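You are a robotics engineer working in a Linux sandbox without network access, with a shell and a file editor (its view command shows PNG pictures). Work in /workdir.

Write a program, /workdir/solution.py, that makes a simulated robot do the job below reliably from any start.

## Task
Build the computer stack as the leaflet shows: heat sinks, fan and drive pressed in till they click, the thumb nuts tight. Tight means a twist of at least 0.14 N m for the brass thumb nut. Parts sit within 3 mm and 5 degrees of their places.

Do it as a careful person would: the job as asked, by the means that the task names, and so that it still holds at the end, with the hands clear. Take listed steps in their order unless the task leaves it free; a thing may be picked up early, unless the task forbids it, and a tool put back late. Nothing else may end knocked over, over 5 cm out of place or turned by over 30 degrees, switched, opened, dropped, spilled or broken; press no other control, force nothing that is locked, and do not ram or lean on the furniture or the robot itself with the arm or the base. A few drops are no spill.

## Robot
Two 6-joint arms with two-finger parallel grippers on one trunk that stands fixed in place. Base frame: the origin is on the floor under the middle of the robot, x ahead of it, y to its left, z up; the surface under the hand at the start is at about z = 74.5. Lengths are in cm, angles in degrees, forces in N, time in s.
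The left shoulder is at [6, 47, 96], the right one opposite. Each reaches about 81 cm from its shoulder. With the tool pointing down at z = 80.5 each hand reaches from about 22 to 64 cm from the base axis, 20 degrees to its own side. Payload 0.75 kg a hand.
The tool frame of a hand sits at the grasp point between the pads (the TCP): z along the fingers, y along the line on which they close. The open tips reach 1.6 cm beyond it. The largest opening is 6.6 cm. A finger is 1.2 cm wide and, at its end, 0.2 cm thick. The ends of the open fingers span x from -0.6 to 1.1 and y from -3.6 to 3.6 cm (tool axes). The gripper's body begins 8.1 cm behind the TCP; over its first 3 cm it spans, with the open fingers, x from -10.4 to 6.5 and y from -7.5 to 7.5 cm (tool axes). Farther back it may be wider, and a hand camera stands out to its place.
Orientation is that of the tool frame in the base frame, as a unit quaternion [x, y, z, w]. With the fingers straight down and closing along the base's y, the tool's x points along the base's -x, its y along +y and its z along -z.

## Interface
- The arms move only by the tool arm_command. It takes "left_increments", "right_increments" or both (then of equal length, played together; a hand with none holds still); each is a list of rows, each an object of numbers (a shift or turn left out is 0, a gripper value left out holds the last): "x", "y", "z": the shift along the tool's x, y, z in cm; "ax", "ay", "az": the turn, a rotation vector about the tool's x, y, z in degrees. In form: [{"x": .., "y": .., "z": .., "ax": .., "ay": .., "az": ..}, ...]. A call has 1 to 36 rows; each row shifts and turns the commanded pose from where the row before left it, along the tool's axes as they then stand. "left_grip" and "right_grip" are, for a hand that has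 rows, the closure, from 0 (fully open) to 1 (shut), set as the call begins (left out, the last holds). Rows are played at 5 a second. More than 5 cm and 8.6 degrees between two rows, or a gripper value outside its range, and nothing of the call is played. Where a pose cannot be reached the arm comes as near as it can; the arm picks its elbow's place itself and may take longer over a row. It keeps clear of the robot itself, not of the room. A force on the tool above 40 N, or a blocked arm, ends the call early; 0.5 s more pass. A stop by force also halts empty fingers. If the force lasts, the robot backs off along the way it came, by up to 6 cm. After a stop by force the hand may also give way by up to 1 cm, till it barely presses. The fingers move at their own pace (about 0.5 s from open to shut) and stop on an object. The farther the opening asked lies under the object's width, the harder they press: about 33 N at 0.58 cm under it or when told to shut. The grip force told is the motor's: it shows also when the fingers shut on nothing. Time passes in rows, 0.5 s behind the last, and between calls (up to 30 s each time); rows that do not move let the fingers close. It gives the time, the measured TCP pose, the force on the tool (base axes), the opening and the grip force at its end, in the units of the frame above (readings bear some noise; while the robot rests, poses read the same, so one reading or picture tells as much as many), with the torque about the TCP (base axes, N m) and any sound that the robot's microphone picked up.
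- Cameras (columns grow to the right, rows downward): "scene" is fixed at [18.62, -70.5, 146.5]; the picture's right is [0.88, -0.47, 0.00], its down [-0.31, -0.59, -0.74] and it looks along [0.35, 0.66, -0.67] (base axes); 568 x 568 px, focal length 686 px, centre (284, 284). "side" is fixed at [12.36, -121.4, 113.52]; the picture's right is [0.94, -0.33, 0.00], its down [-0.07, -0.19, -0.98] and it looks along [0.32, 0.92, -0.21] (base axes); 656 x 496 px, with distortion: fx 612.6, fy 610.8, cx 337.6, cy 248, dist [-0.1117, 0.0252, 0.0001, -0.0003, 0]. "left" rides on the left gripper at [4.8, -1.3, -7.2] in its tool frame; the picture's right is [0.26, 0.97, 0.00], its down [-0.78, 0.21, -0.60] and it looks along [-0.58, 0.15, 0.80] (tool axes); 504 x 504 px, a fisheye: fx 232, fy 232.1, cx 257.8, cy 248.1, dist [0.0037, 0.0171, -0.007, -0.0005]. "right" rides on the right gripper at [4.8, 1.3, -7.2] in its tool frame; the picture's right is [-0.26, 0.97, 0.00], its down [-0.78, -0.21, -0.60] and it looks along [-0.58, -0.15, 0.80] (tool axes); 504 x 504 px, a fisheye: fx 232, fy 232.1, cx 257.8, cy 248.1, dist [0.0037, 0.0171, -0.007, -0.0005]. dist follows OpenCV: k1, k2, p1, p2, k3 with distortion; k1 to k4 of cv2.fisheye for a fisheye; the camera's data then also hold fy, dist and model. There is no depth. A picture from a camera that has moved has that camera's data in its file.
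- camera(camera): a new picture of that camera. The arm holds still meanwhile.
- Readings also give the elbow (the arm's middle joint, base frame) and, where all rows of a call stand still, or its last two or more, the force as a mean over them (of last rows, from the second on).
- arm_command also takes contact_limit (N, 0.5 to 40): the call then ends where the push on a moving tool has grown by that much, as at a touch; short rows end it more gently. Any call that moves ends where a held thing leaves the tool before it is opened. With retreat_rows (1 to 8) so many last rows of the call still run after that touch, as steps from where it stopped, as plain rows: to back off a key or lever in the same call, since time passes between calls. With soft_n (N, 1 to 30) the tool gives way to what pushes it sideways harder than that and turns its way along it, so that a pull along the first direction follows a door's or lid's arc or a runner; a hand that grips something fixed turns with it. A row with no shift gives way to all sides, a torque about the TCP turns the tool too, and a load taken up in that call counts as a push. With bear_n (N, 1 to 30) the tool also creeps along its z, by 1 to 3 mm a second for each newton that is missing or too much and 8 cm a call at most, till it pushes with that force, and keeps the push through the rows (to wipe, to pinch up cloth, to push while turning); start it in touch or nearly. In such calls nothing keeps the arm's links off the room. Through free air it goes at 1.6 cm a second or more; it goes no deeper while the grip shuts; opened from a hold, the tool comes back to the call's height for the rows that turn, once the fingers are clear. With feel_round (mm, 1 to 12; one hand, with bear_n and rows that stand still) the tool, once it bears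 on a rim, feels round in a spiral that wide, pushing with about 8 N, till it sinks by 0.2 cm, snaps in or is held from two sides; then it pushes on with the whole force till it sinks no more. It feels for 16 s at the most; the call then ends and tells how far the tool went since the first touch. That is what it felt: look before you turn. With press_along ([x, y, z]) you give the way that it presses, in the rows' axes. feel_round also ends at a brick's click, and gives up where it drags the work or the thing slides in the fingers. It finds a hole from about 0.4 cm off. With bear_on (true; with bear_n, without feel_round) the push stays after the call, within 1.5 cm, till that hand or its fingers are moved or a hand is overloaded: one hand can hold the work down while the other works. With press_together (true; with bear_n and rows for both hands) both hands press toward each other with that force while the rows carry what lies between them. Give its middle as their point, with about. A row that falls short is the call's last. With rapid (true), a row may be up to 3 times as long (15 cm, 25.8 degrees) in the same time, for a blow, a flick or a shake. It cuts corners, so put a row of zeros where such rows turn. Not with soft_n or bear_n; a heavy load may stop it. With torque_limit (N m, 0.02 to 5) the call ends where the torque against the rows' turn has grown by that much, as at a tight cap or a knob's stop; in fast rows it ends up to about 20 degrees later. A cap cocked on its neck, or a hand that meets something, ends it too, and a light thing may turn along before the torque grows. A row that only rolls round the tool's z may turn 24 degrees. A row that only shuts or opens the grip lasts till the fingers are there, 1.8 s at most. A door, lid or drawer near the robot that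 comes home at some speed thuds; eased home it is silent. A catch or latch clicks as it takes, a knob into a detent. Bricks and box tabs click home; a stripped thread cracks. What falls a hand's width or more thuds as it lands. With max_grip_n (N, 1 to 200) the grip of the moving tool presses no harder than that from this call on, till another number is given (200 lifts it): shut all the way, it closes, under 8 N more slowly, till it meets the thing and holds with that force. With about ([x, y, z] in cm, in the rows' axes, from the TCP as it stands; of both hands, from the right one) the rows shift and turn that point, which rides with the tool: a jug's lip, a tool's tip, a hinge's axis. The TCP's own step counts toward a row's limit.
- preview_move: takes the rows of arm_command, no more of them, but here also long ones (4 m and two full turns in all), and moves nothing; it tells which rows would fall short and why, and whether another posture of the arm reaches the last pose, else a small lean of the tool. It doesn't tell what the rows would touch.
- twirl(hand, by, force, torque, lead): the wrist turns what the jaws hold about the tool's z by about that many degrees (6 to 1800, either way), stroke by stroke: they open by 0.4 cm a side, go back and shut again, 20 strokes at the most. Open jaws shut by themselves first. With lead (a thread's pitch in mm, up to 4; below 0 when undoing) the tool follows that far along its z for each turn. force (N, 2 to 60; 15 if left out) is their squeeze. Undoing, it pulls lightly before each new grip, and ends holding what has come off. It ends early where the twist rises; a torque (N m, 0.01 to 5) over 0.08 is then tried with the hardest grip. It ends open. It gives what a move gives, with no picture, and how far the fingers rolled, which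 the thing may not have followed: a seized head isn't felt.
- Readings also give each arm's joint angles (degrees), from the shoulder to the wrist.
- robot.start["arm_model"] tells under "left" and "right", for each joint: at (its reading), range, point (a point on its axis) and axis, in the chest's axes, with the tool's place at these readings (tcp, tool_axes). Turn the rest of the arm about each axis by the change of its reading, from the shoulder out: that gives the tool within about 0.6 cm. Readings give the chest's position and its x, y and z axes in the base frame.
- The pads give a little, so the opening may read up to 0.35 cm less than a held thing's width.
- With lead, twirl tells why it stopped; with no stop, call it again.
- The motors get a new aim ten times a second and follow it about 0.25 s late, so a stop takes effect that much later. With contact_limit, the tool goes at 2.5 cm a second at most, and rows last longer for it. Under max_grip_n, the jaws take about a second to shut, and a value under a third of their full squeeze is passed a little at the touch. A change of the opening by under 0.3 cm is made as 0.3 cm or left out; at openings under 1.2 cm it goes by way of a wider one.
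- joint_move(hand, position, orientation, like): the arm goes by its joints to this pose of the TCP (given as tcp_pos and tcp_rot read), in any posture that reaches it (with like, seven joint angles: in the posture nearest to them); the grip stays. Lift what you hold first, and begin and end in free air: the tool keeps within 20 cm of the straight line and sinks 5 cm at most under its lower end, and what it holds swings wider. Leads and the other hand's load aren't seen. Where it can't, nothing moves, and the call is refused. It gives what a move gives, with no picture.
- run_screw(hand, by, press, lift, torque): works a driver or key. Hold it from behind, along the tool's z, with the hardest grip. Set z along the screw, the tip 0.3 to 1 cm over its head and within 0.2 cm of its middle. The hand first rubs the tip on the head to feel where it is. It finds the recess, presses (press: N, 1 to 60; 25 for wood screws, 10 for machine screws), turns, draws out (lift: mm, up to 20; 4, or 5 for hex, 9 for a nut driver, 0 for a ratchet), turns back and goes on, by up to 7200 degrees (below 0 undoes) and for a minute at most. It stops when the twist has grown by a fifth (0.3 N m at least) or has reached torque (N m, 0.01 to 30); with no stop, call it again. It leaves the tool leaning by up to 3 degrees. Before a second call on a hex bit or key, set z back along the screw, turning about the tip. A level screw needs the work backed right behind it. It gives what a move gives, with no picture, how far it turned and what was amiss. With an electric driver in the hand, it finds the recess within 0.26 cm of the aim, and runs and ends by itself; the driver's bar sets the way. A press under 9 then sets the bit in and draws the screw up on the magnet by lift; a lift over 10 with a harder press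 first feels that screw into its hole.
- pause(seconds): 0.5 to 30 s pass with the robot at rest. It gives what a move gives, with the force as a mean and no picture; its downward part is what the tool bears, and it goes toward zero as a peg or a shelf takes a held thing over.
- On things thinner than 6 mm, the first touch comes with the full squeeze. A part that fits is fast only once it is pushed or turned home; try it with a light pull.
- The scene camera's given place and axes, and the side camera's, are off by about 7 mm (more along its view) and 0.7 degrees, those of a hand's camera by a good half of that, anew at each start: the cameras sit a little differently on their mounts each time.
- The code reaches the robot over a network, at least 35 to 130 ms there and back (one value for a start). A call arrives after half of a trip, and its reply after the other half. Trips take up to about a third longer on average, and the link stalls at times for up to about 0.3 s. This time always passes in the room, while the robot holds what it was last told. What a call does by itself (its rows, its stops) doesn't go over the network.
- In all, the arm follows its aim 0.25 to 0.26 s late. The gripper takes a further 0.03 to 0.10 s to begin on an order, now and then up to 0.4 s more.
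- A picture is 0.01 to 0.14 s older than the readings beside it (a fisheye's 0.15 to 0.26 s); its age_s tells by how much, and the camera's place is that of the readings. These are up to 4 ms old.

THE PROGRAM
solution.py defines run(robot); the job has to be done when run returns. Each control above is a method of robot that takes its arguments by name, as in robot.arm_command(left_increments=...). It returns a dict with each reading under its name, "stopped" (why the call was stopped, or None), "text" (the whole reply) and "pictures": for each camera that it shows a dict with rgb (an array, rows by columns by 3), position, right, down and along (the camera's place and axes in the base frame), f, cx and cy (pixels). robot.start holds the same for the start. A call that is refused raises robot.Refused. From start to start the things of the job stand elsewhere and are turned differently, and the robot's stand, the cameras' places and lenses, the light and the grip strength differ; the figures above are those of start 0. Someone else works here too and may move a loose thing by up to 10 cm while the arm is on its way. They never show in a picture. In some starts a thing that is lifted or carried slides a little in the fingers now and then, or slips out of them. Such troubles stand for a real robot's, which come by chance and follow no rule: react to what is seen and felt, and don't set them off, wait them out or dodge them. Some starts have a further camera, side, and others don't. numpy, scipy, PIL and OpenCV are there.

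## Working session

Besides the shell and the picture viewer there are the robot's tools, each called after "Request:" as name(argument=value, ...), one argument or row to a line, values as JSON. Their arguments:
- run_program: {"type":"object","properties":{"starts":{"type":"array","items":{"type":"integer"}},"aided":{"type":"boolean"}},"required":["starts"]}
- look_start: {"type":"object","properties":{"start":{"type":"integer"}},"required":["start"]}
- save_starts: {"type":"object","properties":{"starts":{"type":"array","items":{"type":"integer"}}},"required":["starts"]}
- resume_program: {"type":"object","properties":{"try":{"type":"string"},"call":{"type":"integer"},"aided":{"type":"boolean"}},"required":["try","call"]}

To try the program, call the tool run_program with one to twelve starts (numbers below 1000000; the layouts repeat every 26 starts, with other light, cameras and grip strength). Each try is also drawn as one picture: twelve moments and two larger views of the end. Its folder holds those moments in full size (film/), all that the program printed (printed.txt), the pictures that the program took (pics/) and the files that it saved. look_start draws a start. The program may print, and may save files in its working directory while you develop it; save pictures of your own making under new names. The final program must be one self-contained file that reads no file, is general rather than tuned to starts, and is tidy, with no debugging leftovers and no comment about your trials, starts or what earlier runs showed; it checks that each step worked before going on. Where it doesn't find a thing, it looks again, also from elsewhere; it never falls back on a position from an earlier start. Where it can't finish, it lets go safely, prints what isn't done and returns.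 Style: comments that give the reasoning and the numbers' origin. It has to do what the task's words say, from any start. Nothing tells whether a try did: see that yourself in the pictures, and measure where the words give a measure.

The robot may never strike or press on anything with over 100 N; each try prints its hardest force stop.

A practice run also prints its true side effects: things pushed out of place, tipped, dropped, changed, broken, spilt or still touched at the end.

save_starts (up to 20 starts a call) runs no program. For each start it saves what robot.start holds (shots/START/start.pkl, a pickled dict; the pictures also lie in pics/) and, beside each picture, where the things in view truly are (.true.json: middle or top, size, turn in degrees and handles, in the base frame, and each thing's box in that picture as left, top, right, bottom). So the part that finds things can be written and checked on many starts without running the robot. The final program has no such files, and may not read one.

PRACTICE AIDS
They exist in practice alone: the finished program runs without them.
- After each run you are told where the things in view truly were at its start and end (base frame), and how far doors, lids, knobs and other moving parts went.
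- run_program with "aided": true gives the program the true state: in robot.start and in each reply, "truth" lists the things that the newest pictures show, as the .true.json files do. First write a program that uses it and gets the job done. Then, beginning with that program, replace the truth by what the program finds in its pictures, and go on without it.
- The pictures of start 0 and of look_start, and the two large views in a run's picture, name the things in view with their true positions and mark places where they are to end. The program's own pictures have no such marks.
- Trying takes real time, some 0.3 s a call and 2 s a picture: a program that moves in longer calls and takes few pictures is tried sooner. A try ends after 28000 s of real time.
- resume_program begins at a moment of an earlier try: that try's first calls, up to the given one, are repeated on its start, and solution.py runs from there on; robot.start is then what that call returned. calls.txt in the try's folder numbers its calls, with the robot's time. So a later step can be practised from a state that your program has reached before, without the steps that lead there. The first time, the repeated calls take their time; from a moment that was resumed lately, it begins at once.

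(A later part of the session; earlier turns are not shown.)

```bash
cd /workdir && cat src/i_hands.py src/d_arm.py
```

```text
# ---------------------------------------------------------------------------
# Looking, taking and setting down
# ---------------------------------------------------------------------------

# Places of the TCP from which the cameras see all of the work place past the fingers:
# x, y and the lean. At 21.5 cm over the table a picture covers 28 x 55 cm.
LOOKOUTS = {
    "left": [(35, 10, 0), (35, 37, 0), (45, 34, 0), (55, 36, 10), (55, 12, 16), (44, 10, 0)],
    "right": [(35, -8, 0), (35, -26, 0), (45, -22, 0), (55, -25, 14), (53, -8, 18)]}
LOOKOUT_HEIGHT = 96.0
PARKING = {"left": (24, 44, 100), "right": (24, -38, 100)}


class Hands:
    """The two arms, working one at a time in the scene."""

    def __init__(self, robot):
        self.link = Link(robot)
        self.arms = [Arm(self.link, hand) for hand in ("left", "right")]
        self.builder, self.active = self.arms[0], None
        self.scene = Scene(self.arms)
        self.rounds = 0
        self.hints = {}   # for a kind, the place round which a missing one should be sought

    def wake(self):
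        """Finds where each camera sits by its own fingers, against the bare table."""
        for arm in self.arms:
            arm.synchronise()
            self.park(arm)
        for arm in self.arms[::-1]:
            self.take_turn(arm)
            for x, y, lean in LOOKOUTS[arm.hand]:
                self.travel(arm, pose(tool_rotation(0, lean), (x, y, LOOKOUT_HEIGHT)))
                fit = Fit(Picture(self.link.shot(arm.hand)), finger_model(arm.opening),
                          inverse(arm.mount), spread(0.45, 0.3)).search()
                NOTE("track", "fingers", fit, True)  #DEV
                if fit.support > 0.6:
                    arm.mount = inverse(fit.pose)
                    break

    def park(self, arm):
        self.travel(arm, pose(DOWN, PARKING[arm.hand]))

    def take_turn(self, arm):
        if self.active not in (arm, None):
            self.park(self.active)
        self.active = arm

    def look(self, arm):
        return View(arm, self.link.shot(arm.hand))

    def look_at(self, place, yaw=0, height=13, beyond=2):
        """A view of a place from above, with the hand turned by yaw from its usual way."""
        arm = self.builder
        if length((place - arm.shoulder)[:2]) > UPRIGHT_REACH + 6:
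            arm = min(self.arms, key=lambda arm: length(place - arm.shoulder))
        yaw += heading(place - arm.shoulder)
        self.take_turn(arm)
        self.travel(arm, pose(tool_rotation(yaw), (*place[:2], TABLE + height)
                              + about_z(yaw) @ (beyond, 0, 0)), FULL_OPENING)
        return self.look(arm)

    def search(self, place, wanted):
        """Looks round a place from up to three sides, for as long as something is wanted.

        The views slant by 22 degrees, because straight below the camera brass glares white.
        """
        for yaw in (0, 110, -110):
            if wanted():
                self.scene.update(self.look_at(place, yaw, height=17, beyond=-5), search=True)

    def survey(self):
        """Looks over the whole work place, each time from slightly different places."""
        aside = about_z(137 * self.rounds) @ (3.0 * (self.rounds > 0), 0, 0)
        self.rounds += 1
        scene, views = self.scene, []
        for arm in sorted(self.arms, key=lambda arm: arm is not self.active):
            self.take_turn(arm)
            for x, y, lean in LOOKOUTS[arm.hand]:
                place = np.minimum((x, y, LOOKOUT_HEIGHT) + aside, (55, 99, 99))
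                self.travel(arm, pose(tool_rotation(0, lean), place), FULL_OPENING)
                views.append(self.look(arm))
        scene.take_in(views)
        for patch in scene.floor.patches():
            self.search(patch, lambda: at_cells(scene.floor.heights, patch) > 0
                        and any(map(scene.lacks, SMALL_PARTS)))

    def follow_hints(self):
        """Searches round the places where things have gone missing."""
        if self.scene.frame_is_lost():
            self.hints[FRAME] = self.scene.frame_was
        while self.hints:
            kind, place = self.hints.popitem()
            self.search(place, lambda: self.scene.lacks(kind))

    def find(self, kind):
        """A loose thing of this kind, the one that is taken most easily."""
        def effort(thing):
            grasp = best_grasp(self.scene, thing) if kind.count > 1 else None
            return 10 * (thing.misses + thing.setbacks) + (grasp.cost if grasp else 100)

        self.follow_hints()
        for _ in range(3):
            things = [thing for thing in self.scene.all_of(kind) if thing.misses < 2]
            if things:
                return min(things, key=effort)
            self.survey()
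        raise Trouble(f"no {kind.name} can be seen")

    def travel(self, arm, target, opening=None):
        """Goes up as far as needed, across and down. A load is kept, and carried low."""
        start, opening = arm.tool, None if arm.load else opening
        if self.scene.floor is None:
            height = LOOKOUT_HEIGHT - 1
        else:
            obstacles = Obstacles(self.scene)
            points = np.vstack([hand_points(arm.opening), hand_points(opening or arm.opening),
                                load_points(arm.load)])
            # A spacer that someone has moved, or a frame gone missing, may stand anywhere.
            unseen = (FRAME if self.scene.lacks(FRAME) else LONG_SPACER).size[2] + 0.5
            tools = [start] + [arm.forward(joints)[0] for _, joints
                               in arm.path(arm.joints, arm.within_reach(target), 1.5)]
            height = max(max(obstacles.safe_height(tool, points),
                             TABLE + unseen - (points @ tool[2, :3]).min()) for tool in tools)
        stops = [at_height(where, height) for where in (start, target)
                 if where[2, 3] < height - 0.2]
        if opening and opening > arm.opening + 0.3 and start[2, 3] < height - 0.2:
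            self.go(arm, stops.pop(0))
        self.go(arm, *stops, target, opening=opening)

    def go(self, arm, *targets, **how):
        """A move that must neither be stopped nor lose the load."""
        done = arm.move(*targets, **how)
        if arm.load and arm.opening < arm.load.width - 0.5:
            kind, arm.load = arm.load.kind, None
            self.hints[kind] = arm.tool[:3, 3]
            self.recover(arm)
            raise Trouble(f"the {kind.name} slipped out of the fingers")
        if not done:
            self.recover(arm)
            raise Trouble("the arm was stopped")

    def recover(self, arm):
        """Rises straight up after a stop."""
        arm.move(shift(z=max(87 - arm.tool[2, 3], 1)) @ arm.tool, step=2.0, learn=0)
        arm.synchronise()

    def settle(self, arm, target, tolerance):
        """Comes down to a target in free air until the tool stands closely over it."""
        corners = np.vstack([(PAD_X, 0, TIP), load_points(arm.load)])
        for tries, above in enumerate((0.3, 0, 0, 0, 0)):
            self.go(arm, shift(z=above) @ target, step=1.0, learn=0.6)
            misses = apply(arm.tool, corners) - apply(target, corners)
            if not above and np.linalg.norm(misses[:, :2], axis=1).max() < tolerance:
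                break
        NOTE("settle", tries, np.linalg.norm(misses[:, :2], axis=1).max(), misses[0])  #DEV

    def plan_grasp(self, thing, keep_out, place=None, near=None):
        """The best grasp. Where there is none, a neighbour that is in the way is moved first."""
        scene = self.scene
        grasp = best_grasp(scene, thing, keep_out, near=near, place=place)
        if grasp:
            return grasp
        thing.setbacks += 1
        for other in sorted(scene.all_of(MAIN, *SMALL_PARTS),
                            key=lambda other: length(other.middle - thing.middle))[:5]:
            freed = other is not thing and best_grasp(scene, thing, but=[other], place=place)
            if freed and best_grasp(scene, other):
                self.relay(other, keep_out | lane(freed))
                raise Trouble(f"the {other.kind.name} was in the way")
        raise Trouble(f"the {thing.kind.name} can't be reached")

    def approach(self, thing, keep_out, place):
        """Hovers over a thing and looks at it closely. Returns the grasp."""
        grasp = self.plan_grasp(thing, keep_out, place)
        for _ in range(3):
            arm, planned = grasp.arm, grasp.tool
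            self.take_turn(arm)
            hover = Obstacles(self.scene).safe_height(planned, hand_points(FULL_OPENING))
            self.travel(arm, at_height(planned, max(hover, planned[2, 3] + 3)), FULL_OPENING)
            if not self.scene.confirm(self.look(arm), thing):
                self.hints[thing.kind] = thing.middle
                raise Trouble(f"the {thing.kind.name} isn't where it was")
            # The same grasp is kept if it is nearly as good, as it was just measured in it.
            grasp = self.plan_grasp(thing, keep_out, place, near=planned)
            if grasp.arm is arm and turn_between(planned, grasp.tool) < 20:
                return grasp
        raise Trouble(f"no grasp of the {thing.kind.name} holds good on a closer look")

    def pick(self, thing, keep_out=NOWHERE, place=None):
        """Takes a thing and lifts it clear. Returns the arm that holds it."""
        grasp, kind = self.approach(thing, keep_out, place), thing.kind
        arm, up = grasp.arm, thing.pose[:3, 2] if kind is MAIN else UP
        NOTE("grasp", arm.hand, kind.name, thing.middle, grasp.cost, angle_between(grasp.tool[:3, 2], -UP))  #DEV
        if kind in (ADDON, PANEL):
            self.settle(arm, shift(z=0.4 + BOARD - GRIP_HEIGHT[kind]) @ grasp.tool, 0.1)
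        else:
            top = 1.0 if thing.lying else kind.size[2] - GRIP_HEIGHT[kind]
            over = shift(*up * (top + 0.4)) @ grasp.tool
            self.go(arm, at_height(over, arm.tool[2, 3]), opening=grasp.opening, learn=0.6)
            self.go(arm, over, step=1.5, learn=0.6)
        # Friction may hold the arm 0.6 cm short. If it stays high, a finger stands on the thing.
        for lower in (0, 0.2, 0.4):
            self.go(arm, shift(z=-lower) @ grasp.tool, step=0.6, learn=0)
            down = arm.tool[2, 3] - grasp.tool[2, 3] < 0.2
            if down:
                break
        before = arm.tool  #DEV
        if down:
            arm.grip(0)
        NOTE("closed", arm.opening, grasp.width, to_twist(inverse(before) @ arm.tool), down)  #DEV
        if not (down and 0.5 * grasp.width < arm.opening < grasp.width + 0.5):
            arm.grip(grasp.opening)
            thing.setbacks += 1
            self.recover(arm)
            raise Trouble(f"the fingers missed the {kind.name}")
        self.scene.map.remove(thing)
        arm.load = Load(thing, inverse(arm.tool) @ thing.pose, arm.opening)
        self.go(arm, shift(z=2.5) @ grasp.tool, step=1.2, learn=0)
        arm.load.inspect(self.look(arm))
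        if kind is MAIN:
            # It may have been leaning on a part, and hiding it.
            self.hints |= {other: thing.middle for other in SMALL_PARTS if self.scene.lacks(other)}
        return arm

    def release(self, arm, opening, rise):
        """Takes the load off the arm's springs, opens the fingers and rises."""
        arm.move(arm.tool, learn=0)
        load, arm.load = arm.load, None
        where = arm.tool
        arm.grip(min(opening, FULL_OPENING))
        arm.move(shift(z=rise) @ where, step=1.5, learn=0)
        return load and where @ load.pose

    def resting_place(self, arm, keep_out):
        """The best place for the held thing, or None if it has to go back where it came from."""
        if self.scene.frame_is_lost():
            self.follow_hints()
            self.take_turn(arm)
        # A long board couldn't be taken by its edges again from the bare table.
        if arm.load.kind in (ADDON, PANEL):
            return None
        return best_resting_place(self.scene, arm, keep_out) or best_resting_place(self.scene, arm)

    def set_down(self, arm, keep_out=NOWHERE):
        """Stands the held thing on free table where the building arm can take it."""
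        scene, load, seen = self.scene, arm.load, None
        self.take_turn(arm)
        for _ in range(3):
            spot = self.resting_place(arm, keep_out)
            tool = spot.tool if spot else load.origin.pose @ inverse(load.pose)
            place = tool @ load.pose
            if seen is not None and length((place - seen)[:3, 3]) < 3:
                break
            self.travel(arm, shift(z=3.6) @ tool)
            view, seen = self.look(arm), place
            load.inspect(view)
            scene.update(view, search=True, reach=24)
        NOTE("rest", arm.hand, load.kind.name, place[:3, 3], spot and spot.cost)  #DEV
        self.travel(arm, shift(z=3.6) @ tool)
        self.go(arm, shift(z=0.6) @ tool, step=1.5, learn=0.6)
        self.go(arm, shift(z=-0.05) @ tool, step=0.3, learn=0)
        where = self.release(arm, arm.opening + PLAY, 3.5)
        if spot:
            upright = pose(about_z(heading(where[:3, 0])), (*where[:2, 3], TABLE))
            scene.map.add(Thing(load.kind, load.model, upright, True),
                          spread([0.4, 0.4, 0.02], [0.2, 0.2, 6]))
        else:
            scene.map.add(load.origin, spread([0.4, 0.4, 0.1], [1, 1, 4]))

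    def relay(self, thing, keep_out):
        self.set_down(self.pick(thing, keep_out), keep_out)
# ---------------------------------------------------------------------------
# The arms
# ---------------------------------------------------------------------------

TABLE = 74.5
DOWN = np.diag([-1.0, 1.0, -1.0])
REAL_JOINTS = [0, 1, 3, 4, 5, 6]   # the readings list a third joint that is fixed
HAND_LENGTH = 20.0                 # from the wrist's centre to the TCP
ARM_LENGTH = 59.3                  # to the wrist's centre, with the elbow still bent by 24 degrees

# Measured on the arm: how far each joint trails its command while it moves, how far
# gravity bends it per cm of lever, and how stiff it is (N cm per radian).
TRAIL = np.array([0.12, 0.78, 0.45, 0.15, 0.23, 0.2]) * DEG
SAG = np.array([0, 0.022, 0.014, 0, 0, 0]) * DEG
STIFFNESS = np.array([117, 630, 540, 30, 100, 30]) / DEG


def tool_rotation(yaw, lean=0.0, side=0.0):
    """Fingers down and turned by yaw. lean swings their tips away from the camera's side."""
    return about_z(yaw) @ turn((0, -lean * DEG, 0)) @ turn((side * DEG, 0, 0)) @ DOWN


def at_height(where, z):
    return shift(z=z - where[2, 3]) @ where


class Trouble(Exception):
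    """A step didn't work out, and may be tried again."""


class Link:
    """The connection to the robot. It keeps the newest readings and counts the snaps heard."""

    def __init__(self, robot):
        self.robot, self.start, self.readings = robot, robot.start, robot.start
        self.snaps = 0

    def call(self, name, **arguments):
        try:
            self.readings = getattr(self.robot, name)(**arguments)
        except self.robot.Refused as refusal:
            raise Trouble(f"the robot refused: {refusal}") from refusal
        self.snaps += any(sound in self.readings.get("heard", "") for sound in ("snap", "click"))
        NOTE("call", name, self.readings)  #DEV
        return self.readings

    def shot(self, camera):
        return self.robot.camera(camera=camera)["pictures"][camera]


class Arm:
    """One arm, steered in true poses.

    The true joint angles differ from their readings by constant offsets, which
    the map estimates from the pictures, along with the camera's mount.
    """

    def __init__(self, link, hand):
        self.link, self.hand = link, hand
        model, chest = link.start["arm_model"][hand], link.start["chest position"]
        self.home = np.array(model["at"])[REAL_JOINTS] * DEG
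        self.limits = np.array(model["range"])[REAL_JOINTS] * DEG
        self.points = np.array(model["point"])[REAL_JOINTS] + chest
        self.axes = unit(np.array(model["axis"])[REAL_JOINTS])
        self.home_tool = squared_up(pose(np.array(model["tool_axes"]).T,
                                         np.add(model["tcp"], chest)))
        self.shoulder = self.points[1]
        self.offsets = np.zeros(6)
        self.mount = inverse(self.read_pose()) @ Picture(link.start["pictures"][hand]).told
        self.command = self.read_pose()
        self.bias = np.zeros(6)
        self.load = None   # the thing in the fingers, with its pose in the tool's axes
        self.tint = None   # the table's colour as this arm's camera shows it

    def reading(self, name):
        return self.link.readings[f"{self.hand}_{name}"]

    def read_pose(self):
        return pose(Rotation.from_quat(self.reading("tcp_rot")).as_matrix(),
                    self.reading("tcp_pos"))

    def forward(self, joints):
        """The tool's pose at these joint angles, and its 6 x 6 Jacobian."""
        moved, axes, points = np.eye(4), [], []
        for axis, point, angle in zip(self.axes, self.points, joints - self.home):
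            axes.append(moved[:3, :3] @ axis)
            points.append(moved[:3, :3] @ point + moved[:3, 3])
            rotation = turn(axis * angle)
            moved = moved @ pose(rotation, point - rotation @ point)
        tool = moved @ self.home_tool
        return tool, np.c_[np.cross(axes, tool[:3, 3] - points), axes].T

    def solve(self, target, joints):
        """The joint angles nearest to the given ones that reach the target."""
        scale = np.repeat([1.0, HAND_LENGTH], 3)
        for _ in range(40):
            tool, jacobian = self.forward(joints)
            miss = scale * np.r_[target[:3, 3] - tool[:3, 3],
                                 turn_vector(target[:3, :3] @ tool[:3, :3].T)]
            if length(miss) < 1e-3:
                break
            jacobian = jacobian * scale[:, None]
            step = np.linalg.solve(jacobian.T @ jacobian + 0.05 * np.eye(6), jacobian.T @ miss)
            joints = joints + step * min(1, 0.35 / np.abs(step).max())
            joints[2] = max(joints[2], 8 * DEG)
        return joints

    def posture(self, target):
        """The joint angles for a target, with the elbow up and the roll within its range."""
        toward = heading(target[:3, 3] - self.shoulder)
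        joints = np.array([toward * self.axes[0, 2], 45, 55, 0, 70, 0]) * DEG
        tool, jacobian = self.forward(joints)
        aligned = swing(target[:3, 2], tool[:3, 2]) @ target[:3, :3]
        joints[5] = turn_vector(aligned @ tool[:3, :3].T) @ jacobian[3:, 5]
        joints = self.solve(target, joints)
        joints[5] = wrap(joints[5], 2 * np.pi)
        return joints

    def wrist(self, target):
        """The wrist's centre, from the shoulder, with the tool at the target."""
        return target[:3, 3] - HAND_LENGTH * target[:3, 2] - self.shoulder

    def reaches(self, target):
        return 24 < length(self.wrist(target)) < ARM_LENGTH

    def within_reach(self, target):
        """The target, drawn toward the shoulder at its own height if it is too far."""
        wrist = self.wrist(target)
        room = np.sqrt((ARM_LENGTH + 0.4) ** 2 - wrist[2] ** 2)
        return shift(*wrist[:2] * min(0, room / length(wrist[:2]) - 1)) @ target

    def strain(self, target):
        """A cost for the posture. A straight wrist would make the forearm spin."""
        joints = self.posture(target)
        margins = np.minimum(joints - self.limits[:, 0], self.limits[:, 1] - joints) / DEG
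        # The shoulder needs nearly all of its range for the farthest parts.
        if margins[1] < 0.5 or margins[5] < 10 or joints[4] < 12 * DEG or abs(joints[3]) > 95 * DEG:
            return np.inf
        return (abs(joints[3]) + 0.3 * abs(joints[5] - self.joints[5])) / 2 + (
            max(4 - margins[1], 0) + max(25 - joints[4] / DEG, 0) / 4)

    @property
    def joints(self):
        """The true joint angles. The pose's reading refines theirs, which are rounded."""
        joints = np.array(self.reading("joint angles"))[REAL_JOINTS] * DEG
        tool, jacobian = self.forward(joints)
        miss, slopes = self.read_pose()[:3, 3] - tool[:3, 3], jacobian[:3]
        fine = slopes.T @ np.linalg.solve(slopes @ slopes.T + 100 * np.eye(3), miss)
        return joints + fine + self.offsets

    @property
    def tool(self):
        return self.forward(self.joints)[0]

    @property
    def opening(self):
        return self.reading("grip_width")

    def _aim(self, joints, direction, push):
        """The pose to command so that joints moving in this direction arrive and push."""
        jacobian = self.forward(joints)[1]
        lead = TRAIL * direction + SAG * jacobian[2] + self.bias
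        return self.forward(joints - self.offsets + lead + push @ jacobian[:3] / STIFFNESS)[0]

    def _rows(self, aims):
        """Rows within the robot's limits (5 cm, 8.6 degrees) that pass through the aims."""
        rows = []
        for aim in aims:
            way = aim[:3, 3] - self.command[:3, 3]
            spin = turn_vector(self.command[:3, :3].T @ aim[:3, :3])
            count = int(max(length(way) / 4.9, length(spin) / (8.4 * DEG))) + 1
            for k in range(count):
                step = (self.command[:3, :3] @ turn(spin * k / count)).T @ way
                values = np.r_[step, spin / DEG] / count
                rows.append(dict(zip(("x", "y", "z", "ax", "ay", "az"), map(float, values))))
            self.command = aim
        return rows

    def _play(self, rows, opening=None, **settings):
        if opening is not None:
            settings[f"{self.hand}_grip"] = float(np.clip(1 - opening / FULL_OPENING, 0, 1))
        for first in range(0, len(rows), 36):
            part = {f"{self.hand}_increments": rows[first:first + 36]}
            if self.link.call("arm_command", **part, **settings)["stopped"]:
                self.guess_command()
                return False
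        return True

    def path(self, joints, target, step):
        """Joint angles along a straight line, at most step cm apart and ever closer at its end."""
        place, last = self.forward(joints)[0][:3, 3], self.posture(target)
        spin = np.abs(last - joints)[[0, 3, 5]].sum()
        count = int(1.5 * max(length(target[:3, 3] - place) / step, spin / (8 * DEG))) + 1
        for share in 1 - (1 - np.arange(1, count + 1) / count) ** 1.5:
            between = joints + share * (last - joints)
            passing = pose(self.forward(between)[0][:3, :3],
                           place + share * (target[:3, 3] - place))
            yield share, self.solve(self.within_reach(passing), between)

    def move(self, *targets, step=4.0, opening=None, push=0.0, learn=0.3):
        """Goes straight from target to target, and at the last pushes down with push N.

        Returns whether the robot played it all. What the joints miss at the end
        goes into the bias with the share learn, which must be 0 in touch.
        """
        joints, aims = self.joints, []
        for target in targets:
            first = joints
            path = list(self.path(first, self.within_reach(target), step))
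            for (share, following), (before, _) in zip(path, [(0, None)] + path):
                direction = np.tanh((following - joints) / (share - before) / (0.2 * DEG))
                joints = following
                force = push * share * (target is targets[-1])
                aims.append(self._aim(joints, direction, -UP * force))
        done = self._play(self._rows(aims) + [{"x": 0.0}], opening)
        NOTE("joints", self.hand, joints, self.joints, direction, self.forward(joints)[1][2], self.bias, push, learn, done)  #DEV
        if done:
            self.bias += learn * np.clip(joints - self.joints, -DEG, DEG)
        NOTE("move", self.hand, self.tool[:3, 3] - targets[-1][:3, 3], push, self.reading("force"), self.opening)  #DEV
        return done

    def grip(self, opening):
        self._play([{"x": 0.0}], opening)

    def roll(self, degrees, step, opening=None, feed=0.0, pivot=0.0, **settings):
        """Turns about the tool's axis, or about one pivot cm along its x from it.

        Without a pivot only the last joint moves. Returns whether it got there.
        """
        count = int(np.ceil(abs(degrees) / step)) or 1
        self.command = self.command @ pose(about_z(degrees), (pivot, 0, feed)) @ shift(-pivot)
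        rows = [{"az": float(degrees / count), "z": feed / count}] * count
        if pivot:
            settings["about"] = [pivot, 0.0, 0.0]
        # The fingers get 0.6 s to open first.
        return self._play([{"x": 0.0}] * 3 * (opening is not None) + rows, opening, **settings)

    def guess_command(self):
        """Takes the commanded pose for the one that would hold the arm where it is."""
        self.command = self._aim(self.joints, 0, np.zeros(3))

    def synchronise(self):
        """Makes the commanded pose known again. To be used in free air."""
        self.guess_command()
        self.link.call("joint_move", hand=self.hand,
                       position=[float(value) for value in self.command[:3, 3]],
                       orientation=[float(value) for value in
                                    Rotation.from_matrix(self.command[:3, :3]).as_quat()])
```

```bash
cd /workdir && cat src/h_plan.py src/e_map.py
```

```text
# ---------------------------------------------------------------------------
# Planning: grasps, free places and ways that touch nothing
# ---------------------------------------------------------------------------

# The left arm builds, because the boards wait on its side. With the fingers straight down
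# it can work, and hover over the posts, up to this distance from its shoulder.
UPRIGHT_REACH = 57.0

# How high above a part's underside the fingers' ends take it. They stay above the sockets'
# rims (0.5 and 0.4 cm) and reach 0.5 cm below the long boards.
GRIP_HEIGHT = {MAIN: 0.95, ADDON: -0.5, PANEL: -0.45, FAN: 0.62, DRIVE: 0.62, LARGE_SINK: 0.85,
               SMALL_SINK: 0.75, LONG_SPACER: 1.9, SHORT_SPACER: 1.2, NUT: 0.5}
PLAY = 1.2   # how much wider than a thing the fingers open round it
OVER_POSTS = POST_TOP + 1.3   # the height at which a part's underside passes over the frame


def hand_points(opening):
    """Points on the fingers and on the gripper's body, in the tool's axes."""
    depth, along, across = np.meshgrid([0, 0.3, 0.6, 1, 1.5, 2, 2.6, 3.3, 4, 4.8, 5.6, 6.5],
                                       np.linspace(0, 1, 8), np.linspace(0, 1, 4))
    finger = np.stack([-0.12 - 0.365 * depth + along * (0.97 + 0.565 * depth),
                       opening / 2 + 0.1 * depth + across * (0.24 + 0.33 * depth),
                       TIP - depth], -1).reshape(-1, 3)
    body = np.stack(np.meshgrid(np.linspace(-10.4, 6.5, 12), np.linspace(-7.5, 7.5, 11),
                                [-8.1, -12, -16]), -1).reshape(-1, 3)
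    outside = (body[:, 2] > -9) | (np.abs(body[:, 0] + 1.95) > 8)
    return np.vstack([finger, finger * (1, -1, 1), body[outside]])


def load_points(load):
    """Points on a held thing, in the tool's axes."""
    if load is None:
        return np.zeros((0, 3))
    shares = np.stack(np.meshgrid(*[np.linspace(-0.5, 0.5, 9)] * 2, [0, 1]), -1).reshape(-1, 3)
    return apply(load.pose, shares * load.kind.size)


def distances(mask):
    """For each cell, the distance to the nearest one of a mask."""
    return cv2.distanceTransform((~mask).astype(np.uint8), cv2.DIST_L2, 5) * CELL


class Obstacles:
    """The height of everything on the table, widened by a near, a fair and a good margin."""

    MARGINS, COSTS = (0.25, 0.5, 1.25), (40, 4, 1.5)

    def __init__(self, scene, but=(), also=()):
        self.heights = scene.floor.heights.copy()
        for thing in but:
            if not thing.on_table:
                # What a thing rests on, the rack or the peg plate, isn't in the way of its grasp.
                self.heights[(distances(footprint(thing)) < 2.5) & (self.heights < 2)] = 0
        for thing in [*scene.map.things, *also]:
            if thing not in but:
                raise_heights(self.heights, thing.model, thing.pose)
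        # A lost frame may have been moved by 10 cm, and reaches 9 cm from its middle.
        self.unsure = NOWHERE
        if scene.frame_is_lost():
            self.unsure = np.linalg.norm(GRID - scene.frame_was[:2], axis=-1) < 19
        self.layers = np.dstack([cv2.dilate(self.heights, disc(margin / CELL))
                                 for margin in self.MARGINS])

    def cost(self, tool, points):
        points = apply(tool, points)
        depths = (at_cells(self.layers, points) + TABLE - points[:, 2:]).max(0)
        return np.clip(depths / 0.3 + 0.3, 0, 1) @ self.COSTS

    def safe_height(self, tool, points):
        """The TCP's height at which the points pass 1 cm over everything."""
        points = apply(tool, points)
        return tool[2, 3] + 1.0 + (at_cells(self.layers, points)[:, 2] + TABLE - points[:, 2]).max()

    def spots(self, kind, builder, keep_out):
        """Free places for a part, 1.5 cm apart, with a cost for crowded and for far ones."""
        room = np.minimum(distances((self.heights > 0) | self.unsure), distances(keep_out) + 1.5)
        room = room[::6, ::6].ravel() - length(kind.size[:2]) / 2
        spots = GRID[::6, ::6].reshape(-1, 2)
        reach = np.linalg.norm(spots - builder.shoulder[:2], axis=1)
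        costs = 1.5 * np.maximum(3.5 - room, 0) + np.where(reach < UPRIGHT_REACH - 1, 0, reach / 3)
        usable = (room > (0.6 if kind in BOARDS else 1.2)) & (reach > 28) & (reach < 66)
        return spots[usable], costs[usable]


class Option:
    """A pose for an arm's tool, the width between its fingers there, and its cost."""

    def __init__(self, arm, tool, width, cost):
        self.arm, self.tool, self.width, self.cost = arm, tool, width, cost

    @property
    def opening(self):
        return min(self.width + PLAY, FULL_OPENING)


def best_option(options, obstacles, limit=30, sequel=None):
    """The cheapest option, with the costs of its clearance, posture and sequel; or None.

    Those three costs together must stay under the limit.
    """
    best = None
    for option in sorted(options, key=lambda option: option.cost):
        allowed = min(limit, best.cost - option.cost) if best else limit
        if allowed <= 0:
            break
        if option.arm.reaches(option.tool):
            more = obstacles.cost(option.tool, hand_points(option.opening))
            if more < allowed:
                more += option.arm.strain(option.tool)
            if more < allowed and sequel:
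                more += sequel(option)
            if more < allowed:
                option.cost += more
                best = option
    return best


def pinch(stance, yaw, lean=0.0, side=0.0):
    """The tool's pose with the middle between the fingers' ends at a stance's origin."""
    rotation = tool_rotation(yaw, lean, side)
    # A leaning pad meets an upright side a little behind its end.
    return stance @ pose(rotation, -rotation @ (PAD_X, 0, TIP) + (
        about_z(yaw) @ (0.3 * np.sin(lean * DEG), 0, 0)))


def board_grasps(thing, builder):
    stance = thing.pose @ shift(z=GRIP_HEIGHT[thing.kind])
    if thing.kind is MAIN:
        # The board lies too flat for its edges, so it is taken by its middle port.
        for yaw, lean, side in product((0, 180), range(-32, 33, 8), range(-20, 21, 5)):
            tool = pinch(stance @ shift(-0.85, -2.1), yaw, lean, side)
            yield Option(builder, tool, 1.6, (abs(lean) + 3 * abs(side)) / 8
                         + angle_between(tool[:3, 2], -UP) / 20)
    else:
        for yaw, lean, side in product((0, 180), range(-16, 17, 4), (0, -2.5, 2.5, -5, 5)):
            yield Option(builder, pinch(stance, yaw, lean, side), thing.kind.size[1],
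                         (abs(lean) + 3 * abs(side)) / 4)


def part_grasps(thing, arms, spots, spot_costs):
    """Upright grasps of the building arm are the cheapest; all others go by way of a spot."""
    kind = thing.kind
    if thing.lying:
        # Taken with the camera's side up and set down with it low, a tube comes to stand.
        stance = pose(about_z(heading(thing.pose[:3, 2])), thing.middle - 0.15 * UP)
        for arm, yaw, lean in product(arms, (0, 180), (-35, -30, 55, 60)):
            yield Option(arm, pinch(stance, yaw, lean), kind.size[0], 8 + (lean > 0) + lean / 100)
        return
    for arm, lean in product(arms, (0, -10, *range(8, 51, 6))):
        # The part is set down with the lean with which it was taken, which adds to the reach.
        near = np.linalg.norm(spots - arm.shoulder[:2], axis=1) < (
            ARM_LENGTH - 2 + HAND_LENGTH * np.sin(abs(lean) * DEG))
        detour = 6 + abs(lean) / 10 + spot_costs[near].min(initial=40)
        height = max(GRIP_HEIGHT[kind], 0.25 + 0.5 * np.sin(abs(lean) * DEG))
        for yaw in range(0, 360, 15):
            askew = abs(wrap(yaw, 90)) if kind.period else 0
            width = np.abs(about_z(yaw)[:2, 1]) @ kind.size[:2] if kind.period else kind.size[0]
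            tool = pinch(thing.pose @ shift(z=height), yaw, lean)
            if arm is arms[0] and lean == askew == 0:
                # The wrist is to spin a nut, so that is taken near the wrist's axis.
                yield Option(arm, tool @ shift((PAD_X - 0.08) * (kind is NUT)), width, 0)
            elif askew < (20 if kind is DRIVE else 40):
                yield Option(arm, tool, width, detour + askew / 4)


def favour(options, near):
    """Adds a cost for turning away from the pose near, if one is given."""
    for option in options:
        if near is not None:
            # The trace of the turn between them is 1 + 2 cos of its angle.
            option.cost += 8 * ((near[:3, :3] * option.tool[:3, :3]).sum() < 2.9)
        yield option


def best_grasp(scene, thing, keep_out=NOWHERE, but=(), also=(), near=None, place=None):
    """The best way to take a thing, or None. Other things may be thought away, or added.

    If it is to go to a place in the frame, a grasp must also let the hand get there.
    """
    def seating(grasp):
        load = Load(thing, inverse(grasp.tool) @ thing.pose, grasp.width)
        if grasp.arm is not arms[0] or not load.sits_well:
            return 0
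        seat = best_seat(grasp.arm, load, frames[0], place, obstacles)
        return min(seat.cost / 10, 5) if seat else np.inf

    arms, obstacles = scene.map.arms, Obstacles(scene, (thing, *but), also)
    frames = scene.all_of(FRAME) if place and thing.kind.period else []
    if thing.kind in BOARDS:
        options = board_grasps(thing, arms[0])
    else:
        options = part_grasps(thing, arms, *obstacles.spots(thing.kind, arms[0], keep_out))
    return best_option(favour(options, near), obstacles, sequel=frames and seating)


def best_resting_place(scene, arm, keep_out=NOWHERE):
    """The best way to set the held thing upright on free table, or None."""
    load, obstacles, arm_at = arm.load, Obstacles(scene), arm.tool[:2, 3]
    turned = [pose(about_z(yaw)) @ inverse(load.pose) for yaw in range(0, 360, 30)]
    spots = zip(*obstacles.spots(load.kind, scene.map.arms[0], keep_out))
    return best_option((Option(arm, shift(*spot, TABLE) @ tool, arm.opening,
                               cost + length(spot - arm_at) / 15)
                        for spot, cost in spots for tool in turned), obstacles)


def best_seat(arm, load, frame, place, obstacles):
    """The best pose of the tool that puts its load at a place in the frame, or None."""
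    options = []
    for yaw in range(0, 360, load.kind.period or 15):
        tool = frame.pose @ pose(about_z(yaw), place) @ inverse(load.pose)
        # The camera should hang over the frame's middle, from where it sees most of it.
        aside = angle_between(tool[:3, 0] * (1, 1, 0), (frame.middle - tool[:3, 3]) * (1, 1, 0))
        option = Option(arm, tool, load.width - 0.3, aside / 60 * (load.kind not in BOARDS))
        option.seat = pose(about_z(yaw), place)
        if arm.reaches(shift(z=OVER_POSTS - place[2]) @ tool):
            options.append(option)
    return best_option(options, obstacles, 200)


def presses(arm, frame, kind, place):
    """The tool's poses with the fingers' ends on the top of a part in its place."""
    top = frame.pose @ shift(*place) @ shift(z=kind.size[2])
    stance, opening, yaws = top, 0.0, range(0, 360, 15)
    if kind is SMALL_SINK:
        # Its socket lies beyond the studs, so the main board would tip. The other finger
        # holds that down by the large sink, which is 4.2 cm away and 0.2 cm higher.
        stance = top @ pose(turn((0, 3.8 * DEG, 0))) @ shift(-2.1, 0.1)
        opening, yaws = 4.0, (-90, 90)
    for yaw in yaws:
        tool = pinch(stance, yaw)
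        yield Option(arm, tool, opening - PLAY, angle_between(tool[:3, 0], arm.tool[:3, 0]) / 60)


def out_of_reach(where, builder):
    """How far the farthest post of a frame at this pose lies beyond the upright reach."""
    posts = apply(where, [(x, y, 0) for x, y in POSTS])
    return np.linalg.norm(posts[:, :2] - builder.shoulder[:2], axis=1).max() - UPRIGHT_REACH


def finished_stack(where):
    """The room that the stack will take at this pose, with 0.5 cm to spare."""
    stack = Thing(FRAME, Model(), where, True)
    stack.model.block(0, 0, 0, PLATE_TOP, 8.0, 4.7)
    stack.model.block(0, 0, 0, PANEL_LEVEL + 1.5, 7.1, 3.6)
    return stack


def lane(grasp):
    """The table over which the hand, in this grasp, is lower than the finished stack."""
    points = apply(grasp.tool, hand_points(grasp.opening))
    low = points[points[:, 2] < TABLE + PANEL_LEVEL + 2]
    return fill_hull(np.zeros(NOWHERE.shape, np.uint8), cells(low)) > 0


def pulled(where, post, way):
    """The frame's pose after a post has been pulled some way.

    Friction acts some 7 cm from the frame's middle, so it swings in behind the post.
    """
    for step in np.tile(way / 5, (5, 1)):
        lever = where[:3, :3] @ (*post, 0)
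        spin = turn(np.cross(lever, step) / (7.0 ** 2 + lever @ lever))
        where = pose(spin @ where[:3, :3], where[:3, 3] + lever + step - spin @ lever)
    return where


def in_lanes(where, gaps):
    """Whether the stack would stand in a lane. gaps holds the cells' distances from them."""
    outline = [(x, y, 0) for x in np.linspace(-7.1, 7.1, 9) for y in (-3.6, 0, 3.6)]
    return at_cells(gaps, apply(where, outline)).min() < 1.5


class Pull:
    """A straight pull on one post: its way, the frame's pose at its end and the table swept."""

    PLATE = np.array([(-7.5, -4.2, 0), (7.5, -4.2, 0), (7.5, 4.2, 0), (-7.5, 4.2, 0)])

    def __init__(self, grasp, way, end, swept, cost):
        self.grasp, self.way, self.end, self.swept = grasp, way, end, swept > 0
        self.cost, self.parts = grasp.cost + length(way) / 2 + cost, []


def pulls_along(frame, post, grasp, direction, gaps):
    """The pull in one direction that brings the frame within reach and out of the lanes.

    While it is out of reach, one that leaves it in a lane will also do, and at worst
    a short one that brings it nearer and turns it for the next.
    """
    end, swept = frame.pose, np.zeros(NOWHERE.shape, np.uint8)
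    too_far = out_of_reach(end, grasp.arm) > 0
    for gone in range(1, 35):
        end = pulled(end, post, direction)
        # The farther it goes, the less sure its turn is.
        margin = np.sign(Pull.PLATE) * min(0.25 * gone, 1.2)
        fill_hull(swept, cells(apply(end, Pull.PLATE + margin)))
        beyond = out_of_reach(end, grasp.arm) + 1.5
        if beyond < 0 and not in_lanes(end, gaps):
            yield Pull(grasp, direction * gone, end, swept, 0)
            return
        if too_far and (beyond < 0 or gone == 7):
            yield Pull(grasp, direction * gone, end, swept, 100 + 10 * max(beyond, 0))
            too_far = beyond >= 0


def post_grasp(scene, frame, post):
    """The best grasp of a post, as low as the parts on it allow, so that the frame doesn't tip."""
    rest = Thing(FRAME, Model(), frame.pose)
    rest.model.solids = frame.model.solids[(frame.model.solids[:, :2] != post).any(1)
                                           | (frame.model.solids[:, 3] < POST_TOP - 0.5)]
    obstacles = Obstacles(scene, [frame], [rest])
    level = min(at_cells(obstacles.heights, apply(frame.pose, (*post, 0))) + 1.0, POST_TOP - 0.3)
    capped = any(kind is NUT and place[:2] == post for kind, place, _ in STEPS[:scene.built])
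    return best_option([Option(scene.map.arms[0], pinch(frame.pose @ shift(*post, level), yaw, lean),
                               NUT.size[0] if capped else 0.55, lean / 8)
                        for yaw in range(0, 360, 15) for lean in range(0, 36, 5)], obstacles)


def plan_pull(scene, frame, gaps):
    """The best pull, with the parts that lie in its way; or None."""
    others = [(thing, footprint(thing)) for thing in scene.map.things if thing is not frame]
    fixed = (scene.floor.heights > 0) & ~grown(footprint(frame), 0.5 / CELL)
    inward, best = heading(scene.map.arms[0].shoulder - frame.middle), None
    for post in POSTS:
        grasp = post_grasp(scene, frame, post)
        for swerve in range(-104, 105, 8) if grasp else ():
            for pull in pulls_along(frame, post, grasp, about_z(inward + swerve)[:, 0], gaps):
                pull.parts = [thing for thing, cover in others if (cover & pull.swept).any()]
                pull.cost += 10 * np.count_nonzero(fixed & pull.swept) * CELL ** 2 + sum(
                    {MAIN: 15, ADDON: np.inf, PANEL: np.inf}.get(thing.kind, 6)
                    for thing in pull.parts)
                if pull.cost < (best.cost if best else np.inf):
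                    best = pull
    return best
# ---------------------------------------------------------------------------
# The map: where the things are and how the arms err, in one Kalman filter
# ---------------------------------------------------------------------------

# How far the joints' readings may be off, from the shoulder to the wrist. The task gives
# 2 to 6 degrees at the fingertips; fits show that the two rolling joints bring most of it.
OFFSET_DOUBT = np.array([1.5, 0.4, 0.4, 3.0, 0.8, 3.0]) * DEG


class View:
    """A picture from a hand's camera, with the fingers marked as hiding the room."""

    def __init__(self, arm, shot):
        self.arm, self.read_joints = arm, arm.joints - arm.offsets
        self.load = arm.load
        self.picture = picture = Picture(shot)
        to_camera, shares = inverse(arm.mount), np.linspace(0, 1, 5)[:, None]
        for hull in finger_hulls(arm.opening):
            points = hull[:, None, None] + (hull[None, :, None] - hull[:, None, None]) * shares
            pixels = picture.project(apply(to_camera, points.reshape(-1, 3)))
            picture.cover(cv2.convexHull(pixels.astype(np.float32))[:, 0], margin=2)
        # The gripper's body fills the picture from 72 degrees off the fingers' direction.
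        picture.free[picture.all_rays() @ arm.mount[2, :3] < 0.3] = 0

    @property
    def tool(self):
        return self.arm.forward(self.read_joints + self.arm.offsets)[0]

    @property
    def camera(self):
        return self.tool @ self.arm.mount

    def pixels(self, points):
        return self.picture.project(apply(inverse(self.camera), points))


class Thing:
    """The frame or a loose part, with its true pose in the base frame."""

    def __init__(self, kind, model, where, on_table=False):
        self.kind, self.model, self.pose, self.on_table = kind, model, where, on_table
        self.radius = length(kind.size) / 2
        self.misses = self.setbacks = 0   # views that didn't show it; failed tries to take it

    @property
    def middle(self):
        return apply(self.pose, self.kind.size[2] / 2 * UP)

    @property
    def lying(self):
        return abs(self.pose[2, 2]) < 0.6


class Load:
    """A thing in the fingers, with its pose in the tool's axes."""

    def __init__(self, thing, where, width):
        self.kind, self.model, self.pose, self.width = thing.kind, thing.model, where, width
        self.origin = thing   # as it lay before it was taken
        # The closing fingers square the part and bring it to their middle.
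        if self.kind.period:
            face = np.abs(where[1, :2]).argmax()
            across = where[:3, face] * np.sign(where[1, face])
        else:
            across = unit((0, 1, 0) - where[1, 2] * where[:3, 2])
        held = apply(where, (-0.85, -2.1, 1.0) if self.kind is MAIN else (0, 0, 0))
        square = pose(swing(across, (0, 1, 0)))
        self.pose = shift(held[0], 0, held[2]) @ square @ shift(*-held) @ where
        if self.kind in SPACERS and self.pose[2, 2] > 0:
            # Either end of a tube may be its top.
            self.pose = self.pose @ pose(np.diag([1, -1, -1]), self.kind.size[2] * UP)

    @property
    def sits_well(self):
        """Whether it can be built in as it is held. A nut must lie on the wrist's axis."""
        lean = angle_between(self.pose[:3, 2], -UP)
        if self.kind is NUT:
            return lean < 4 and abs(self.pose[0, 3]) < 0.25
        return lean < (35 if self.kind in BOARDS else 9)

    def inspect(self, view):
        """Measures how the thing sits in the fingers. It may have slid or turned there."""
        mount, best = view.arm.mount, None
        for doubt in (spread([0.08, 0.05, 0.07], [1.0, 1.5, 1.0]),
                      spread([0.3, 0.06, 0.3], [2, 6, 2]), spread([0.6, 0.08, 0.6], [3, 14, 3])):
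            fit = Fit(view.picture, self.model, inverse(mount) @ self.pose,
                      in_own_axes(doubt, self.pose)).search()
            if best is None or fit.merit > best.merit + 0.08 * best.expected:
                best = fit
        NOTE("load", self.kind.name, best, to_twist(mount @ best.pose @ inverse(self.pose)), (mount @ best.pose)[:3, 3])  #DEV
        if best.support > 0.33:
            self.pose = mount @ best.pose
        return best.support > 0.33


class Map:
    """Twelve unknowns for each arm (joint offsets, camera mount) and six for each thing."""

    def __init__(self, arms):
        self.arms, self.things = list(arms), []
        # The fingers fix the camera's mount to 0.2 mm at their tips, but less well its turn.
        own = block_diag(np.diag(OFFSET_DOUBT ** 2), spread(0.02, 0.25))
        self.covariance = block_diag(*[own] * len(self.arms))

    def _slot(self, thing):
        first = 12 * len(self.arms) + 6 * self.things.index(thing)
        return slice(first, first + 6)

    def add(self, thing, doubt):
        self.things.append(thing)
        self.covariance = block_diag(self.covariance, in_own_axes(doubt, thing.pose))
        return thing

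    def remove(self, thing):
        slot = self._slot(thing)
        self.covariance = np.delete(np.delete(self.covariance, slot, 0), slot, 1)
        self.things.remove(thing)

    def loosen(self, thing, doubt):
        slot = self._slot(thing)
        self.covariance[slot, slot] += in_own_axes(doubt, thing.pose)

    def _slopes(self, view, thing):
        """How the thing's twist, as the camera sees it, depends on the unknowns."""
        tool, jacobian = view.arm.forward(view.read_joints + view.arm.offsets)
        causes = np.c_[jacobian, block_diag(tool[:3, :3], tool[:3, :3])]
        causes[:3] += np.cross(causes[3:].T, thing.pose[:3, 3] - tool[:3, 3]).T
        slopes = np.zeros((6, len(self.covariance)))
        first = 12 * self.arms.index(view.arm)
        slopes[:, first:first + 12] = -block_diag(*[thing.pose[:3, :3].T] * 2) @ causes
        slopes[:, self._slot(thing)] = np.eye(6)
        return slopes

    def fit(self, view, thing, covers=(), more=np.zeros((6, 6))):
        """A fit that is to search as widely as the map doubts the thing's pose, and more."""
        slopes, to_camera = self._slopes(view, thing), inverse(view.camera)
        # The calibrated arm still errs by 0.3 mm and 0.1 degrees from picture to picture.
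        scatter = 0.03 + 0.1 * DEG * max(length(apply(to_camera, thing.middle)) - 10, 0)
        doubt = slopes @ self.covariance @ slopes.T + spread(scatter, 0.12)
        doubt += in_own_axes(more, thing.pose)
        covers = [(model, to_camera @ where) for model, where in covers]
        return Fit(view.picture, thing.model, to_camera @ thing.pose, doubt, covers)

    def accept(self, view, thing, fit):
        """Takes what the fit has learnt into all the unknowns."""
        gain = self.covariance @ self._slopes(view, thing).T @ fit.prior
        change = gain @ fit.twist
        self.covariance -= gain @ (fit.doubt - fit.covariance) @ gain.T
        self.covariance = (self.covariance + self.covariance.T) / 2
        for arm, part in zip(self.arms, change[:12 * len(self.arms)].reshape(-1, 12)):
            arm.offsets = arm.offsets + part[:6]
            arm.mount = squared_up(from_twist(part[6:]) @ arm.mount)
        for each in self.things:
            each.pose = squared_up(each.pose @ from_twist(change[self._slot(each)]))
```

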